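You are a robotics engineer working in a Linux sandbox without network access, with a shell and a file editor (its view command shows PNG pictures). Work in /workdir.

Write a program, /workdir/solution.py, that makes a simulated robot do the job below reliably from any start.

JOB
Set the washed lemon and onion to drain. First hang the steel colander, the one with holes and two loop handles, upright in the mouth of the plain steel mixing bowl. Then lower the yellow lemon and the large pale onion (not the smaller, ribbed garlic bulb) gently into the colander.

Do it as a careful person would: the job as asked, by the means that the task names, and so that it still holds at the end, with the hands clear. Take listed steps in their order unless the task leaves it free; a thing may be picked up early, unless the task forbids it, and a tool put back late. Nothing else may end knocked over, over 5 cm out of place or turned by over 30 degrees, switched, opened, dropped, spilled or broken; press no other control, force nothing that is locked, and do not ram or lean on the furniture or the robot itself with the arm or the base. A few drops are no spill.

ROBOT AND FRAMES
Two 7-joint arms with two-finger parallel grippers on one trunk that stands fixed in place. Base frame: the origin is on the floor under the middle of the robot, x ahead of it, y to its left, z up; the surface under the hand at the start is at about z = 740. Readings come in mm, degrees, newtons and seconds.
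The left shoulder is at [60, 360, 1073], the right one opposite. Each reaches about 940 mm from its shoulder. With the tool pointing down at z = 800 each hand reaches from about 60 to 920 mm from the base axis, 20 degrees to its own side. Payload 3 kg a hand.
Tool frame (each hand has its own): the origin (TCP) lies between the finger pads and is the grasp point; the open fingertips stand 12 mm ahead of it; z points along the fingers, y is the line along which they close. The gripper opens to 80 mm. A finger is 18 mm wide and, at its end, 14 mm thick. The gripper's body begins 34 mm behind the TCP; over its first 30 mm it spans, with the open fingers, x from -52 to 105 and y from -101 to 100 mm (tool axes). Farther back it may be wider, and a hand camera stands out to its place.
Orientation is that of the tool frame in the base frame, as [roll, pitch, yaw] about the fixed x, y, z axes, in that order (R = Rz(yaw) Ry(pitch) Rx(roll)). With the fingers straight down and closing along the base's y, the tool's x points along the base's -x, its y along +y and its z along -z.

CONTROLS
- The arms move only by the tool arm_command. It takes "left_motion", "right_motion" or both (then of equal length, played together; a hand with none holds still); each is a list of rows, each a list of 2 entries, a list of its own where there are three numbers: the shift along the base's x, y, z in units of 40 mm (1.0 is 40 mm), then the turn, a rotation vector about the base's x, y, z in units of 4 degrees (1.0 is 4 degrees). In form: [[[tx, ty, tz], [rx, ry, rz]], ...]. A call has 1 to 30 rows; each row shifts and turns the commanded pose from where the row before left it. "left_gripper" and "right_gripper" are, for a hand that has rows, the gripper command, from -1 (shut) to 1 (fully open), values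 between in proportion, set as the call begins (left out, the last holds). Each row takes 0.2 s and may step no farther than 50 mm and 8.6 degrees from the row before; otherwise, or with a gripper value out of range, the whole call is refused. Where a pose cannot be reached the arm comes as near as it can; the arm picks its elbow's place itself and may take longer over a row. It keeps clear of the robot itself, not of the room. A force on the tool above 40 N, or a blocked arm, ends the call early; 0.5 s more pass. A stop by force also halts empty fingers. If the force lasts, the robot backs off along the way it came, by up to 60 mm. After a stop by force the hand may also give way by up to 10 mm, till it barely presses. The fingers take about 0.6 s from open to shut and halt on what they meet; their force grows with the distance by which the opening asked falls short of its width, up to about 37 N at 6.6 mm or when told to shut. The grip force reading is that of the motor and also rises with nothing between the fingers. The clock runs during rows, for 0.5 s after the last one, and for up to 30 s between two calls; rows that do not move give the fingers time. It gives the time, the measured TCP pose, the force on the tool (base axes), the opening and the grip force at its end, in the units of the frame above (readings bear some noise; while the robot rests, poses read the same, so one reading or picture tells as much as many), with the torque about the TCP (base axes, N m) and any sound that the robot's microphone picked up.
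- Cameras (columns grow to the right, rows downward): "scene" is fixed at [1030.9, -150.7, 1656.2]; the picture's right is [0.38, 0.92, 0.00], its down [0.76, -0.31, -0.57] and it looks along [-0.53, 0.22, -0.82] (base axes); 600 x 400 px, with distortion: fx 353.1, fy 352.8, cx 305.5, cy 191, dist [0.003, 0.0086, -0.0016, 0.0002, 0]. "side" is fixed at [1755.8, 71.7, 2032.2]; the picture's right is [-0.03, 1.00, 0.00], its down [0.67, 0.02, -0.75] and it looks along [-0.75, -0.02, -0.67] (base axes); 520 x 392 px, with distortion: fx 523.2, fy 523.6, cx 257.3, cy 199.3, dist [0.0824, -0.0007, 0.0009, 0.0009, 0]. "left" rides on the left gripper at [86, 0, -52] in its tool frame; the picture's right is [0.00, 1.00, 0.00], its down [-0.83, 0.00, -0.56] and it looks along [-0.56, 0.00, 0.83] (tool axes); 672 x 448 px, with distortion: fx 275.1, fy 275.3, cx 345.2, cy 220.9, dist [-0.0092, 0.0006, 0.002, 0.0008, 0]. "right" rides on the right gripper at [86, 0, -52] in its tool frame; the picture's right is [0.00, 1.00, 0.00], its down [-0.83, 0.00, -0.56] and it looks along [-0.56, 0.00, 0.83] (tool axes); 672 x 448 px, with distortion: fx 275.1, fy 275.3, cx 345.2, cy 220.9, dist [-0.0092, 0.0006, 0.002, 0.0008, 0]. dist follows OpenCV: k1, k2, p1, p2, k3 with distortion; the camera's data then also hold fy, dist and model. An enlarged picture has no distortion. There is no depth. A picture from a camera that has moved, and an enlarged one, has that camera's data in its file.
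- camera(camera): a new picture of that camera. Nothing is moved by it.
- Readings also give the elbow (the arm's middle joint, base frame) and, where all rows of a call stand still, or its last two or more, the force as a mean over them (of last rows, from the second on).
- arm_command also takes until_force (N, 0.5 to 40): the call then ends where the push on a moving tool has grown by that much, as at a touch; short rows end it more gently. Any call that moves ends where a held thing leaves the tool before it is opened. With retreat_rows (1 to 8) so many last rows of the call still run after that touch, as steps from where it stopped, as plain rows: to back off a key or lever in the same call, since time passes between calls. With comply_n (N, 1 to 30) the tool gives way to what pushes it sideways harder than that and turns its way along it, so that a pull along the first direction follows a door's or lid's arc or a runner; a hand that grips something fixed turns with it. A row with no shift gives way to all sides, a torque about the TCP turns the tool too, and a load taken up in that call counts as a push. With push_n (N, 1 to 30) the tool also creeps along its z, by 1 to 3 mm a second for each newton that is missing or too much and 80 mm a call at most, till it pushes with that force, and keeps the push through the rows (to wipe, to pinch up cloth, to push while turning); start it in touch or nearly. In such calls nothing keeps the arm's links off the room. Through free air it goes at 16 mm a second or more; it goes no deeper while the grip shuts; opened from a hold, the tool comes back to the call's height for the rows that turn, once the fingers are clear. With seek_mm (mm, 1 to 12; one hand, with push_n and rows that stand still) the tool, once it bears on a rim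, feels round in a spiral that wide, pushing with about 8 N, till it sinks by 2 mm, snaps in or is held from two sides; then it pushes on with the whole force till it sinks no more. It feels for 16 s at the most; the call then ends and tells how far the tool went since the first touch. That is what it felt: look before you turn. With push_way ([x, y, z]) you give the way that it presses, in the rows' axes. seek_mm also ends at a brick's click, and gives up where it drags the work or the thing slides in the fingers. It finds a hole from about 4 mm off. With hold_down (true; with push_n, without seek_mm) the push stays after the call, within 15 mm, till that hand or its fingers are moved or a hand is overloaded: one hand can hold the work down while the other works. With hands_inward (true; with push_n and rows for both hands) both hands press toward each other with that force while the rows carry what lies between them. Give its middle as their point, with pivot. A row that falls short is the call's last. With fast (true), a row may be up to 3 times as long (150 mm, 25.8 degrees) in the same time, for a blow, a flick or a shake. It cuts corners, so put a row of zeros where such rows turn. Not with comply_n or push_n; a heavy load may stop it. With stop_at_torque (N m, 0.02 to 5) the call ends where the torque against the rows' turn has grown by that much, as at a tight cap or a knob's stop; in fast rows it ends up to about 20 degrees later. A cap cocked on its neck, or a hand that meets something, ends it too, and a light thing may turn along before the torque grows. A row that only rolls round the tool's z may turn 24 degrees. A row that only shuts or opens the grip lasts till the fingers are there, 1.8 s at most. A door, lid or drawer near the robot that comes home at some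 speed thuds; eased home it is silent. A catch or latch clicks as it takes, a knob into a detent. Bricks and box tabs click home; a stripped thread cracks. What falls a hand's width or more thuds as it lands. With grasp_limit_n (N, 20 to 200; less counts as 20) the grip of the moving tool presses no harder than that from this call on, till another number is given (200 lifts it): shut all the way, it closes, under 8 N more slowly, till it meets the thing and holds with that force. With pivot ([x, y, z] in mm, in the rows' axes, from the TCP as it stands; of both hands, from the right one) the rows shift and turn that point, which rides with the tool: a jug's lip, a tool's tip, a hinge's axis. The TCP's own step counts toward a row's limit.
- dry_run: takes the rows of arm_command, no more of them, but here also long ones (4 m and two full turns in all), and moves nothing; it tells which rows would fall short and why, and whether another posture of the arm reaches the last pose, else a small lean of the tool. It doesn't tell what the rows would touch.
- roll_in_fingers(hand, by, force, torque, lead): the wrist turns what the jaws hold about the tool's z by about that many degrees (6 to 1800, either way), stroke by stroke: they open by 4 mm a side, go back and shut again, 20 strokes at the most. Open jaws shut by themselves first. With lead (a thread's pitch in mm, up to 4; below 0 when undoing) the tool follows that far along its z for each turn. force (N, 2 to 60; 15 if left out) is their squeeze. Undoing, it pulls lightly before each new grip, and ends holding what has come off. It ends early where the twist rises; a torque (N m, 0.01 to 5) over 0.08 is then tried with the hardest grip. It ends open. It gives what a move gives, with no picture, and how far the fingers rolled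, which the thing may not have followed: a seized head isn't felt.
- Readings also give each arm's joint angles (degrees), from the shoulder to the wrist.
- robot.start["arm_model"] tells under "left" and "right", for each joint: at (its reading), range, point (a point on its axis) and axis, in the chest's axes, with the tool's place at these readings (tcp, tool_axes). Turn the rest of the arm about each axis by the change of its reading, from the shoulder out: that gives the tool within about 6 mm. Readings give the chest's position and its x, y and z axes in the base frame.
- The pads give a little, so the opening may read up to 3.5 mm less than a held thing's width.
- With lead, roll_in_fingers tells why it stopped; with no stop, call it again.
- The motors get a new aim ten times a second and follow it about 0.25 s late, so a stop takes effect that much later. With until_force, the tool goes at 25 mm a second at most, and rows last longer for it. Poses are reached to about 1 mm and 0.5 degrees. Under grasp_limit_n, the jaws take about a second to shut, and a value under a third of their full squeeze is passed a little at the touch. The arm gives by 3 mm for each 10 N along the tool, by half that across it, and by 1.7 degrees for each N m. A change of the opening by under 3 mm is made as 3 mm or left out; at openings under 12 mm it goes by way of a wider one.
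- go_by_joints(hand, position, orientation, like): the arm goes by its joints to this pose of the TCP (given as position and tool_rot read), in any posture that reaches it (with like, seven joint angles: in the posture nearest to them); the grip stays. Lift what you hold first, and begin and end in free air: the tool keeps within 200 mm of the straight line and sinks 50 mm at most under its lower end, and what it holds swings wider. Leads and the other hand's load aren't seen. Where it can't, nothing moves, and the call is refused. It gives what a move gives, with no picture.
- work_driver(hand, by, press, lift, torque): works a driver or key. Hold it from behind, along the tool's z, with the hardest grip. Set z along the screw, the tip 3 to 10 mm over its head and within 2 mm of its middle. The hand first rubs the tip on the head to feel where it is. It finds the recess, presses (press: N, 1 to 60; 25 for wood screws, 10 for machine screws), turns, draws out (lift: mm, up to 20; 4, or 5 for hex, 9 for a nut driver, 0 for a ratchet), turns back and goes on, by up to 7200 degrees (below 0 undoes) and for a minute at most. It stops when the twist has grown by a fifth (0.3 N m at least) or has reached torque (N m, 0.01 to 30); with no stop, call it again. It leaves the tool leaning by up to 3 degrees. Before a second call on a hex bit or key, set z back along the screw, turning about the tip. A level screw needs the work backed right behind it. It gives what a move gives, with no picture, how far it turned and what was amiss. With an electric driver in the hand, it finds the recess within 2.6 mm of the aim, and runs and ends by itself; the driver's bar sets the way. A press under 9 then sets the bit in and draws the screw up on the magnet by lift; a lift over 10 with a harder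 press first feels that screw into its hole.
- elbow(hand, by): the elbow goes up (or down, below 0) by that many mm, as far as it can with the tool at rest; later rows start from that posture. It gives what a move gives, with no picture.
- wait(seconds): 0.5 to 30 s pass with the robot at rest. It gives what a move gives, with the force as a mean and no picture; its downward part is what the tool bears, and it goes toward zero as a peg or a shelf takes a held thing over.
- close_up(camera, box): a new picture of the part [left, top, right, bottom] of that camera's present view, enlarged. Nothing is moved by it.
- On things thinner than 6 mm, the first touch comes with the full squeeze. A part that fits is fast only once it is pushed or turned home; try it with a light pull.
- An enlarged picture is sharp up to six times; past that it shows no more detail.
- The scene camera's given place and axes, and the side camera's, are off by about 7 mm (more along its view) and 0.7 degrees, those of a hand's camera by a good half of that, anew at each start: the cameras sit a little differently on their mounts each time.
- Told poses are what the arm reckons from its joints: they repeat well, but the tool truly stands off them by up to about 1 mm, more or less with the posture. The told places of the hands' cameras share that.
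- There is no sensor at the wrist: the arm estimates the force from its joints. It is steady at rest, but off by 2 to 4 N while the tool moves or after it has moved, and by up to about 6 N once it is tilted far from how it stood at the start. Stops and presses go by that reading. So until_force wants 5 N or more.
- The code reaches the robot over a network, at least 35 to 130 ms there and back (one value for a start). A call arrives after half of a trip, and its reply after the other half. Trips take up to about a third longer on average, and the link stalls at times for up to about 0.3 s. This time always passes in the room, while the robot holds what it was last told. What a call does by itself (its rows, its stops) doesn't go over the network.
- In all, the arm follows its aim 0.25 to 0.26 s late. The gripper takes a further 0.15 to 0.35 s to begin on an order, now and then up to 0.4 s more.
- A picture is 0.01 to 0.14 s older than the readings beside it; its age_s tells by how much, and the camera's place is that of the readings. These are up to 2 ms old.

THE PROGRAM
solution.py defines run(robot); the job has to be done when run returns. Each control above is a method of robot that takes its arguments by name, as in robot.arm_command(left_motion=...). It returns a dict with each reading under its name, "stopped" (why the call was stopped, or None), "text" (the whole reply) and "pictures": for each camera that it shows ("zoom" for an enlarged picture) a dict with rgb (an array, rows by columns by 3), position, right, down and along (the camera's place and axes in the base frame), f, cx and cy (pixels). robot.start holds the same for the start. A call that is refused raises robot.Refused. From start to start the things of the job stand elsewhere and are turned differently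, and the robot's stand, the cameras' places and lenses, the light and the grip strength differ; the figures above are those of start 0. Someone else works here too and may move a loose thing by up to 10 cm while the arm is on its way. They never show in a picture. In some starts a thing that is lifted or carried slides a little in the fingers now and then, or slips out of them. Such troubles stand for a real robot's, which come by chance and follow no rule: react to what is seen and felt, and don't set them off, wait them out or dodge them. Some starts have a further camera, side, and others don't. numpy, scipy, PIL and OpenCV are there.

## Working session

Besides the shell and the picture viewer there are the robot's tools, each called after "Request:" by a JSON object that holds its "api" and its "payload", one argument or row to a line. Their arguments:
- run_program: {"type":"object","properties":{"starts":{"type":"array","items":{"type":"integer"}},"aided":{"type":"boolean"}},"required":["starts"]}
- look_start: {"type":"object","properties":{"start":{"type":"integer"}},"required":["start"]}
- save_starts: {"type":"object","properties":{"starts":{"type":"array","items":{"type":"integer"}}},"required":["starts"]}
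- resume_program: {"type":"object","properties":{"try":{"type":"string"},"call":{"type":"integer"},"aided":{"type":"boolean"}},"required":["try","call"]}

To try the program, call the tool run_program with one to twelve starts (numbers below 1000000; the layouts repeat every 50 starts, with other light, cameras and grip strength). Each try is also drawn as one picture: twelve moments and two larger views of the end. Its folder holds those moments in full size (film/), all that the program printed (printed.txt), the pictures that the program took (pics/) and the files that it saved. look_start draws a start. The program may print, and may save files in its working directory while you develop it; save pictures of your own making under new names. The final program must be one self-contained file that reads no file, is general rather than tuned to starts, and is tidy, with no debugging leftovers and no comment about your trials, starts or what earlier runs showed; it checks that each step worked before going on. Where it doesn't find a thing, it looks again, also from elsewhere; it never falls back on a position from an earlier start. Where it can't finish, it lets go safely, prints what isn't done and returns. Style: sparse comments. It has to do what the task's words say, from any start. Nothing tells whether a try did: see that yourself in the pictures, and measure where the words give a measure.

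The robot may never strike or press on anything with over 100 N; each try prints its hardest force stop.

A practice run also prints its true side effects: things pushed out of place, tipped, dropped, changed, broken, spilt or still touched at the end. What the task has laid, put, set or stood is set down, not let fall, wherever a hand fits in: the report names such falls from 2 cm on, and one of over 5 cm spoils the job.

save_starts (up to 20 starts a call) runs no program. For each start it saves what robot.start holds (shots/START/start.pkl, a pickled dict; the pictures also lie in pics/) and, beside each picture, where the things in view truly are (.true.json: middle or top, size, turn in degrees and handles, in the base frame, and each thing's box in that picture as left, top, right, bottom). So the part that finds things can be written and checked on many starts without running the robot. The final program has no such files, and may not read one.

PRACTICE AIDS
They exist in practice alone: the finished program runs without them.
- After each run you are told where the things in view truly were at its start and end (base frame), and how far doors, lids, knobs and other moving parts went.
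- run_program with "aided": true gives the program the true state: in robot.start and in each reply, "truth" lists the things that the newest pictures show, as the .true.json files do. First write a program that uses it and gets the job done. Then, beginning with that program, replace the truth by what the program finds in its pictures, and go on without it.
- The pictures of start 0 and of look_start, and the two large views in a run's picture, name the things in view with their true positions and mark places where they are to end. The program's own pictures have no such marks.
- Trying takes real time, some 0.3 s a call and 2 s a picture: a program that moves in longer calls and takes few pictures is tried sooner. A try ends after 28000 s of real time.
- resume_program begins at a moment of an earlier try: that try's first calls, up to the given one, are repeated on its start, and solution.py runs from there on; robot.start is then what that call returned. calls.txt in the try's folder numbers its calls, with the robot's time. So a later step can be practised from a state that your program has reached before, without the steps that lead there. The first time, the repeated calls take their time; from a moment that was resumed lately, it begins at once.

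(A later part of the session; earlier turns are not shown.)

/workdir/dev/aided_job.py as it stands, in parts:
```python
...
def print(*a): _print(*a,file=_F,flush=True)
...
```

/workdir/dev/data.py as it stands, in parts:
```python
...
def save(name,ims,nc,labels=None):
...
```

Request:
{"api": "run_program", "payload": {
  "starts": [40,41,42,43,44,45,46,47,48,49]
}}

```text
start 40: the program ran to its end; ended at 250 s after 136 calls; force stops 0; side effects: none; picture: runs/044_start40/film.png
truly, at the start (base frame, mm): colander middle [470.0, 200.0, 796.0], turned 90.0 degrees; mixing bowl top [429.0, -126.0, 744.0], turned -33.0 degrees; lemon middle [768.0, -86.0, 768.0], turned 20.0 degrees; onion middle [753.0, -233.0, 779.0], turned -38.0 degrees; steel mixing bowl middle [429.0, -126.0, 795.0], turned -33.0 degrees; piece of mozzarella middle [720.0, 359.0, 754.0], turned 71.0 degrees; piece of mozzarella middle [673.0, 409.0, 754.0], turned 114.0 degrees; basil leaf middle [704.0, 391.0, 752.0], turned 140.0 degrees; plain pizza base middle [740.0, 120.0, 750.0], turned 80.0 degrees; pizza pan middle [740.0, 120.0, 747.0], turned 0.0 degrees; tomato middle [632.0, -424.0, 788.0]; piece of mozzarella middle [734.0, 427.0, 754.0], turned 160.0 degrees; basil leaf middle [764.0, 405.0, 752.0], turned 50.0 degrees; piece of mozzarella middle [788.0, 379.0, 754.0], turned 54.0 degrees; margherita pizza middle [740.0, 425.0, 750.0], turned 40.0 degrees; pizza pan middle [740.0, 425.0, 747.0], turned 0.0 degrees
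truly, at the end (base frame, mm): colander middle [428.0, -126.0, 808.0], turned 90.0 degrees; mixing bowl top [429.0, -126.0, 744.0], turned -33.0 degrees; lemon middle [394.0, -113.0, 799.0], turned 42.0 degrees; onion middle [461.0, -132.0, 815.0], turned 4.0 degrees; tomato middle [632.0, -424.0, 788.0]; tomato middle [638.0, -520.0, 788.0]
truly, parts that move: dial turns from 0 (shut) to 355 (open) degrees: 0 at the start, 0 to 0 on the way, 0 at the end
The colander hangs in the bowl, with the lemon and the onion in it.

start 41: the program ran to its end; ended at 244 s after 125 calls; force stops 0; side effects: none; picture: runs/044_start41/film.png
truly, at the start (base frame, mm): colander middle [470.0, 200.0, 796.0], turned 90.0 degrees; mixing bowl top [453.0, -71.0, 744.0], turned 6.0 degrees; lemon middle [631.0, -163.0, 768.0], turned -84.0 degrees; onion middle [744.0, -198.0, 779.0], turned 96.0 degrees; steel mixing bowl middle [453.0, -71.0, 795.0], turned 6.0 degrees; tomato middle [632.0, -424.0, 788.0]; piece of mozzarella middle [673.0, 409.0, 754.0], turned 114.0 degrees; piece of mozzarella middle [720.0, 359.0, 754.0], turned 71.0 degrees; basil leaf middle [704.0, 391.0, 752.0], turned 140.0 degrees
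truly, at the end (base frame, mm): colander middle [452.0, -71.0, 808.0], turned 90.0 degrees; mixing bowl top [453.0, -71.0, 744.0], turned 6.0 degrees; lemon middle [421.0, -50.0, 798.0], turned -111.0 degrees; onion middle [483.0, -64.0, 814.0], turned 148.0 degrees; tomato middle [632.0, -424.0, 788.0]; tomato middle [638.0, -520.0, 788.0]
truly, parts that move: dial turns from 0 (shut) to 355 (open) degrees: 0 at the start, 0 to 0 on the way, 0 at the end
The colander hangs in the bowl, with the lemon and the onion in it.

start 42: the program ran to its end; ended at 230 s after 130 calls; force stops 0; side effects: none; picture: runs/044_start42/film.png
truly, at the start (base frame, mm): colander middle [404.0, 322.0, 796.0], turned 97.0 degrees; mixing bowl top [465.0, -136.0, 744.0], turned -179.0 degrees; lemon middle [818.0, -125.0, 768.0], turned -88.0 degrees; onion middle [673.0, -60.0, 779.0], turned -54.0 degrees; steel mixing bowl middle [465.0, -136.0, 795.0], turned -179.0 degrees; piece of mozzarella middle [673.0, 459.0, 754.0], turned 114.0 degrees; basil leaf middle [704.0, 441.0, 752.0], turned 140.0 degrees; piece of mozzarella middle [720.0, 409.0, 754.0], turned 71.0 degrees; piece of mozzarella middle [694.0, 525.0, 754.0], turned 167.0 degrees; piece of mozzarella middle [734.0, 477.0, 754.0], turned 160.0 degrees
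truly, at the end (base frame, mm): colander middle [465.0, -136.0, 808.0], turned 90.0 degrees; mixing bowl top [465.0, -136.0, 744.0], turned -179.0 degrees; lemon middle [437.0, -149.0, 799.0], turned -111.0 degrees; onion middle [480.0, -94.0, 812.0], turned -63.0 degrees; tomato middle [632.0, -374.0, 788.0]; tomato middle [638.0, -470.0, 788.0]
truly, parts that move: dial turns from 0 (shut) to 355 (open) degrees: 0 at the start, 0 to 0 on the way, 0 at the end
The colander hangs in the bowl, with the lemon and the onion in it.

start 43: the program ran to its end; ended at 231 s after 123 calls; force stops 0; side effects: none; picture: runs/044_start43/film.png
truly, at the start (base frame, mm): colander middle [485.0, 351.0, 796.0], turned 84.0 degrees; mixing bowl top [461.0, -115.0, 744.0], turned 82.0 degrees; lemon middle [830.0, -94.0, 768.0], turned -102.0 degrees; onion middle [564.0, -349.0, 779.0], turned 59.0 degrees; steel mixing bowl middle [461.0, -115.0, 795.0], turned 82.0 degrees; tomato middle [682.0, -424.0, 788.0]; wooden spoon middle [790.0, -326.0, 747.0], turned 0.0 degrees
truly, at the end (base frame, mm): colander middle [461.0, -115.0, 808.0], turned 90.0 degrees; mixing bowl top [461.0, -115.0, 744.0], turned 82.0 degrees; lemon middle [422.0, -103.0, 800.0], turned -131.0 degrees; onion middle [491.0, -122.0, 813.0], turned 132.0 degrees
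truly, parts that move: dial turns from 0 (shut) to 355 (open) degrees: 0 at the start, 0 to 0 on the way, 0 at the end
The colander hangs in the bowl, with the lemon and the onion in it.

start 44: the program ran to its end; ended at 243 s after 124 calls; force stops 0; side effects: none; picture: runs/044_start44/film.png
truly, at the start (base frame, mm): colander middle [520.0, 150.0, 796.0], turned 90.0 degrees; mixing bowl top [465.0, -202.0, 744.0], turned -82.0 degrees; lemon middle [871.0, -181.0, 768.0], turned -156.0 degrees; onion middle [811.0, -289.0, 779.0], turned -122.0 degrees; steel mixing bowl middle [465.0, -202.0, 795.0], turned -82.0 degrees; tomato middle [682.0, -474.0, 788.0]; wooden spoon middle [790.0, -376.0, 747.0], turned 0.0 degrees; mushroom middle [787.0, -484.0, 782.0], turned 37.0 degrees; tomato middle [688.0, -570.0, 788.0]; cherry tomato middle [800.0, -520.0, 776.0], turned 30.0 degrees; wooden board middle [790.0, -525.0, 751.0], turned 0.0 degrees
truly, at the end (base frame, mm): colander middle [464.0, -202.0, 808.0], turned 110.0 degrees; mixing bowl top [465.0, -202.0, 744.0], turned -82.0 degrees; lemon middle [432.0, -203.0, 798.0], turned -139.0 degrees; onion middle [480.0, -231.0, 814.0], turned 134.0 degrees; steel mixing bowl middle [465.0, -202.0, 795.0], turned -82.0 degrees
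truly, parts that move: dial turns from 0 (shut) to 355 (open) degrees: 0 at the start, 0 to 0 on the way, 0 at the end
The colander hangs in the bowl, with the lemon and the onion in it.

start 45: the program ran to its end; ended at 237 s after 122 calls; force stops 0; side effects: none; picture: runs/044_start45/film.png
truly, at the start (base frame, mm): colander middle [520.0, 150.0, 796.0], turned 90.0 degrees; mixing bowl top [477.0, -182.0, 744.0], turned 85.0 degrees; lemon middle [796.0, -146.0, 768.0], turned -172.0 degrees; onion middle [727.0, -246.0, 779.0], turned -70.0 degrees; steel mixing bowl middle [477.0, -182.0, 795.0], turned 85.0 degrees; piece of mozzarella middle [723.0, 359.0, 754.0], turned 114.0 degrees; tomato middle [682.0, -474.0, 788.0]
truly, at the end (base frame, mm): colander middle [476.0, -183.0, 808.0], turned 101.0 degrees; mixing bowl top [476.0, -182.0, 744.0], turned 85.0 degrees; lemon middle [442.0, -164.0, 800.0], turned -149.0 degrees; onion middle [484.0, -211.0, 811.0], turned -11.0 degrees; steel mixing bowl middle [476.0, -182.0, 795.0], turned 85.0 degrees
truly, parts that move: dial turns from 0 (shut) to 355 (open) degrees: 0 at the start, 0 to 0 on the way, 0 at the end
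The colander hangs in the bowl, with the lemon and the onion in it.

start 46: the program ran to its end; ended at 269 s after 136 calls; force stops 0; side effects: none; picture: runs/044_start46/film.png
truly, at the start (base frame, mm): colander middle [496.0, 130.0, 796.0], turned -94.0 degrees; mixing bowl top [452.0, -138.0, 744.0], turned 180.0 degrees; lemon middle [875.0, -189.0, 768.0], turned -171.0 degrees; onion middle [664.0, -286.0, 779.0], turned 114.0 degrees; steel mixing bowl middle [452.0, -138.0, 795.0], turned 180.0 degrees; tomato middle [682.0, -474.0, 788.0]
truly, at the end (base frame, mm): colander middle [452.0, -138.0, 808.0], turned -90.0 degrees; mixing bowl top [452.0, -138.0, 744.0], turned 180.0 degrees; lemon middle [414.0, -152.0, 800.0], turned -93.0 degrees; onion middle [468.0, -110.0, 814.0], turned -123.0 degrees; steel mixing bowl middle [452.0, -138.0, 795.0], turned 180.0 degrees
truly, parts that move: dial turns from 0 (shut) to 355 (open) degrees: 0 at the start, 0 to 0 on the way, 0 at the end
The colander hangs in the bowl, with the lemon and the onion in it.

start 47: the program ran to its end; ended at 220 s after 124 calls; force stops 0; side effects: none; picture: runs/044_start47/film.png
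truly, at the start (base frame, mm): colander middle [470.0, 150.0, 796.0], turned 90.0 degrees; mixing bowl top [443.0, -175.0, 744.0], turned -78.0 degrees; lemon middle [780.0, -271.0, 768.0], turned -77.0 degrees; onion middle [832.0, -151.0, 779.0], turned 15.0 degrees; steel mixing bowl middle [443.0, -175.0, 795.0], turned -78.0 degrees; piece of mozzarella middle [720.0, 309.0, 754.0], turned 71.0 degrees; piece of mozzarella middle [673.0, 359.0, 754.0], turned 114.0 degrees; basil leaf middle [704.0, 341.0, 752.0], turned 140.0 degrees; piece of mozzarella middle [734.0, 377.0, 754.0], turned 160.0 degrees; margherita pizza middle [740.0, 375.0, 750.0], turned 40.0 degrees; basil leaf middle [764.0, 355.0, 752.0], turned 50.0 degrees; piece of mozzarella middle [694.0, 425.0, 754.0], turned 167.0 degrees; plain pizza base middle [740.0, 70.0, 750.0], turned 80.0 degrees; piece of mozzarella middle [788.0, 329.0, 754.0], turned 54.0 degrees; pizza pan middle [740.0, 375.0, 747.0], turned 0.0 degrees; tomato middle [632.0, -474.0, 788.0]
truly, at the end (base frame, mm): colander middle [442.0, -175.0, 808.0], turned 90.0 degrees; mixing bowl top [443.0, -175.0, 744.0], turned -77.0 degrees; lemon middle [413.0, -161.0, 798.0], turned 32.0 degrees; onion middle [458.0, -204.0, 813.0], turned 43.0 degrees; steel mixing bowl middle [443.0, -175.0, 795.0], turned -77.0 degrees; tomato middle [632.0, -474.0, 788.0]; tomato middle [638.0, -570.0, 788.0]
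truly, parts that move: dial turns from 0 (shut) to 355 (open) degrees: 0 at the start, 0 to 0 on the way, 0 at the end
The colander hangs in the bowl, with the lemon and the onion in it.

start 48: the program ran to its end; ended at 352 s after 172 calls; force stops 0; side effects: none; picture: runs/044_start48/film.png
truly, at the start (base frame, mm): colander middle [570.0, 250.0, 796.0], turned 90.0 degrees; mixing bowl top [523.0, -65.0, 744.0], turned -72.0 degrees; lemon middle [901.0, -50.0, 768.0], turned 133.0 degrees; onion middle [723.0, -185.0, 779.0], turned -6.0 degrees; steel mixing bowl middle [523.0, -65.0, 795.0], turned -72.0 degrees; piece of mozzarella middle [773.0, 459.0, 754.0], turned 114.0 degrees; piece of mozzarella middle [820.0, 409.0, 754.0], turned 71.0 degrees; basil leaf middle [804.0, 441.0, 752.0], turned 140.0 degrees
truly, at the end (base frame, mm): colander middle [523.0, -65.0, 808.0], turned 90.0 degrees; mixing bowl top [523.0, -65.0, 744.0], turned -72.0 degrees; lemon middle [490.0, -71.0, 796.0], turned -112.0 degrees; onion middle [548.0, -47.0, 815.0], turned 108.0 degrees
truly, parts that move: dial turns from 0 (shut) to 355 (open) degrees: 0 at the start, 0 to 0 on the way, 0 at the end
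The colander hangs in the bowl, with the lemon and the onion in it.

start 49: the program ran to its end; ended at 238 s after 131 calls; force stops 0; side effects: none; picture: runs/044_start49/film.png
truly, at the start (base frame, mm): colander middle [500.0, 233.0, 796.0], turned -90.0 degrees; mixing bowl top [489.0, -257.0, 744.0], turned 88.0 degrees; lemon middle [877.0, -87.0, 768.0], turned -162.0 degrees; onion middle [858.0, -188.0, 779.0], turned 77.0 degrees; steel mixing bowl middle [489.0, -257.0, 795.0], turned 88.0 degrees; tomato middle [682.0, -374.0, 788.0]; tomato middle [688.0, -470.0, 788.0]; mushroom middle [787.0, -384.0, 782.0], turned 37.0 degrees
truly, at the end (base frame, mm): colander middle [489.0, -257.0, 808.0], turned -39.0 degrees; mixing bowl top [489.0, -257.0, 744.0], turned 88.0 degrees; lemon middle [463.0, -275.0, 797.0], turned 165.0 degrees; onion middle [508.0, -231.0, 815.0], turned 30.0 degrees; steel mixing bowl middle [489.0, -257.0, 795.0], turned 88.0 degrees
truly, parts that move: dial turns from 0 (shut) to 355 (open) degrees: 0 at the start, 0 to 0 on the way, 0 at the end
The colander hangs in the bowl, with the lemon and the onion in it.
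```

```bash
cd /workdir && python3 - <<'E'
from PIL import Image, ImageDraw
import glob
W=Image.new('RGB',(4*450,3*300))
for i,s in enumerate(range(40,50)):
    d=f'runs/044_start{s}/'
    f=sorted(glob.glob(d+'film/*.png'))[-1]
    m=Image.open(f).convert('RGB').resize((450,300)); ImageDraw.Draw(m).text((5,5),str(s),fill=(255,255,0))
    W.paste(m,((i%4)*450,(i//4)*300))
W.save('view/a.png')
E
for s in 40 41 42 43 44 45 46 47 48 49; do echo "$s: $(cat runs/044_start$s/printed.txt | tr '\n' ' ')"; done; cmp solution.py runs/044_start49/solution.py && echo same
```

```text
40: The colander hangs in the bowl, with the lemon and the onion in it. 
41: The colander hangs in the bowl, with the lemon and the onion in it. 
42: The colander hangs in the bowl, with the lemon and the onion in it. 
43: The colander hangs in the bowl, with the lemon and the onion in it. 
44: The colander hangs in the bowl, with the lemon and the onion in it. 
45: The colander hangs in the bowl, with the lemon and the onion in it. 
46: The colander hangs in the bowl, with the lemon and the onion in it. 
47: The colander hangs in the bowl, with the lemon and the onion in it. 
48: The colander hangs in the bowl, with the lemon and the onion in it. 
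49: The colander hangs in the bowl, with the lemon and the onion in it. 
same
```

View /workdir/view/a.png

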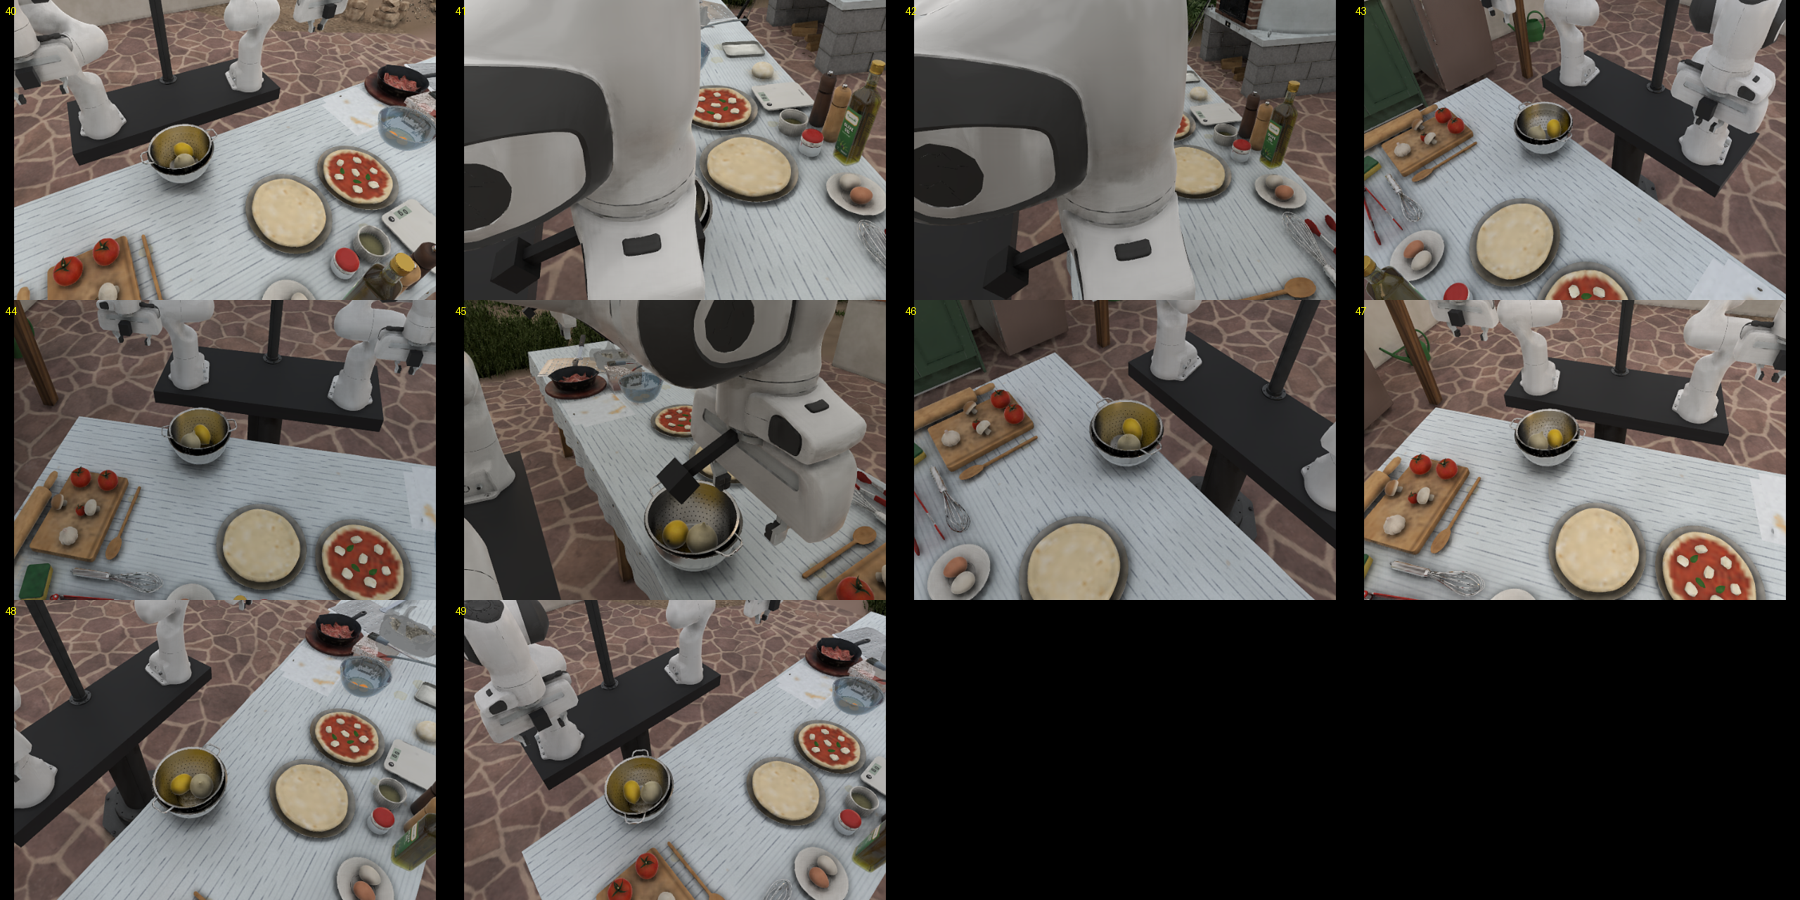

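View /workdir/runs/044_start48/film.png

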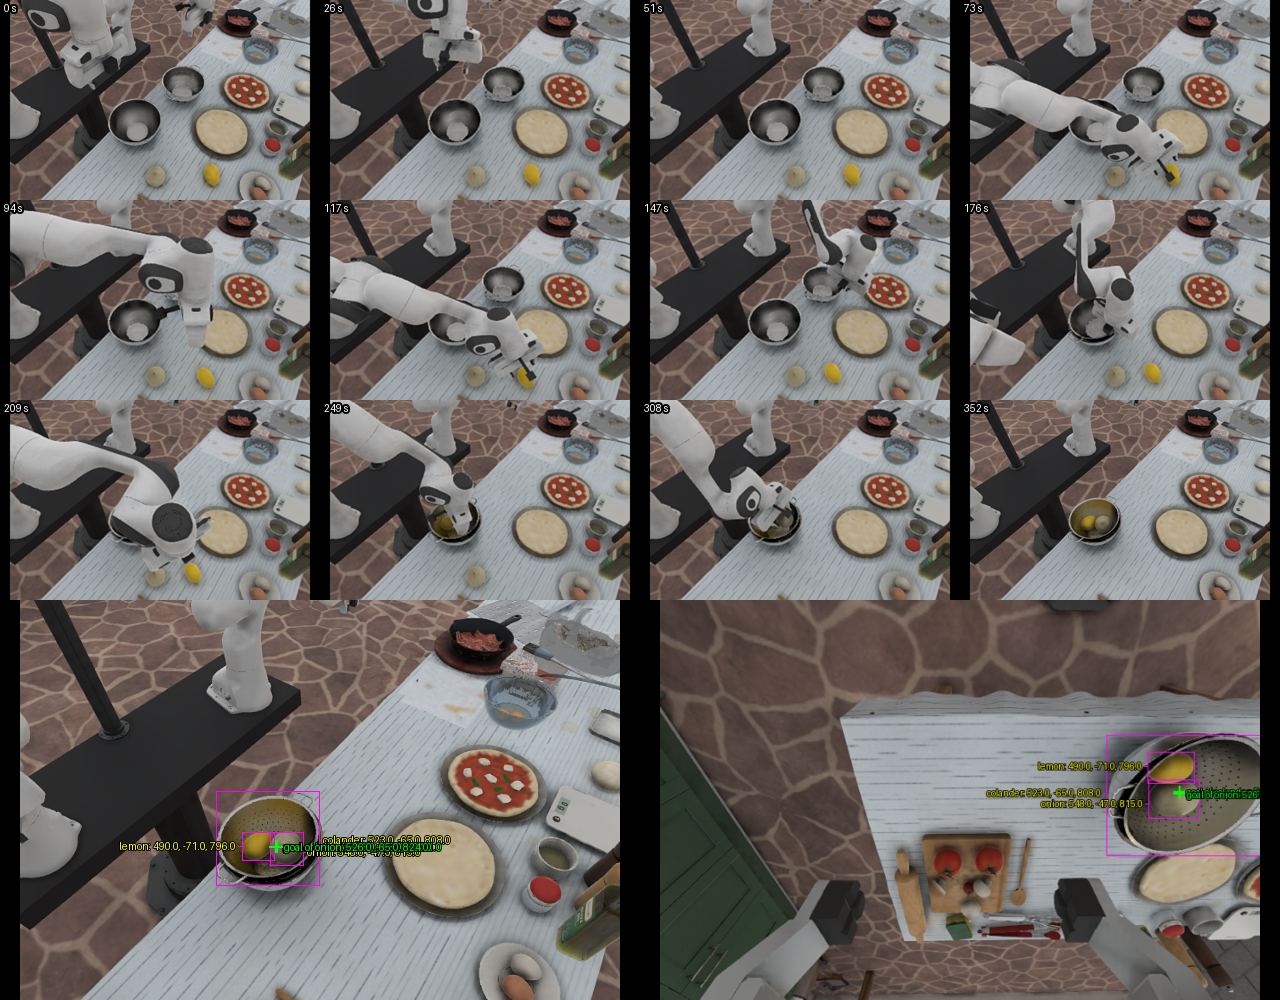

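```bash
cd /workdir && python3 - <<'E'
from PIL import Image
import glob
W=Image.new('RGB',(1344,896))
for i,s in enumerate((41,42)):
    fs=sorted(glob.glob(f'runs/044_start{s}/pics/*.png'))[-2:]
    print(fs)
    for j,f in enumerate(fs): W.paste(Image.open(f).convert('RGB').resize((672,448)),(j*672,i*448))
W.save('view/a.png')
E
grep -n "#" solution.py
```

```text
['runs/044_start41/pics/148_right.png', 'runs/044_start41/pics/151_right.png']
['runs/044_start42/pics/153_right.png', 'runs/044_start42/pics/156_right.png']
20:# How high a thing's reference point is over the table that it stands on.
22:# Vessels, as (radius, height over the rim). The lip is the inner edge of the rim's flange.
33:# Fruit: half axes, and the least and most yellowness, redness and brightness against the table top.
36:# The least and most opening that shows a thing is held, and the squeeze in N.
38:# How far back from a grip the hand stops for another look.
40:# Where the left camera stands and what it looks at in a search, with heights over the table. The right one mirrors it.
44:# A fruit this far from the shoulders is drawn nearer by this much, while the hand straightens up by this angle.
47:# How far a fit may shift and turn a thing, along and about x, y and z.
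56:# The hand behind its fingers, as x, y and z ranges in the tool frame.
479:    # Fruit in the colander tints its steel.
519:    # The bowl's lip shows under the colander's, so a fit elsewhere has to be clearly the better one.
838:        # With the fruit close to the farther finger, the wrist stays nearer to the shoulder.
1032:            # The other fruit may be in the way.
```

View /workdir/view/a.png

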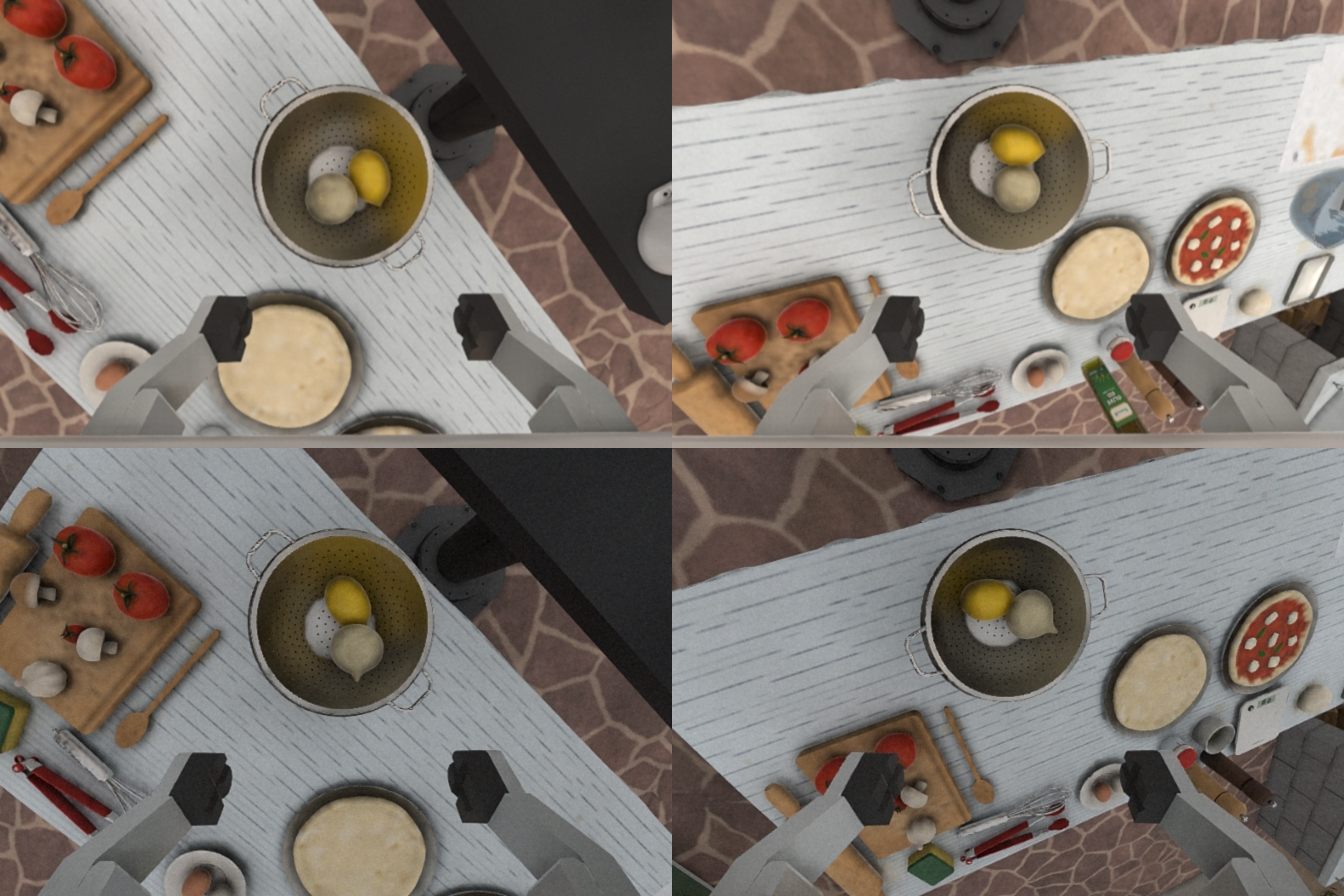

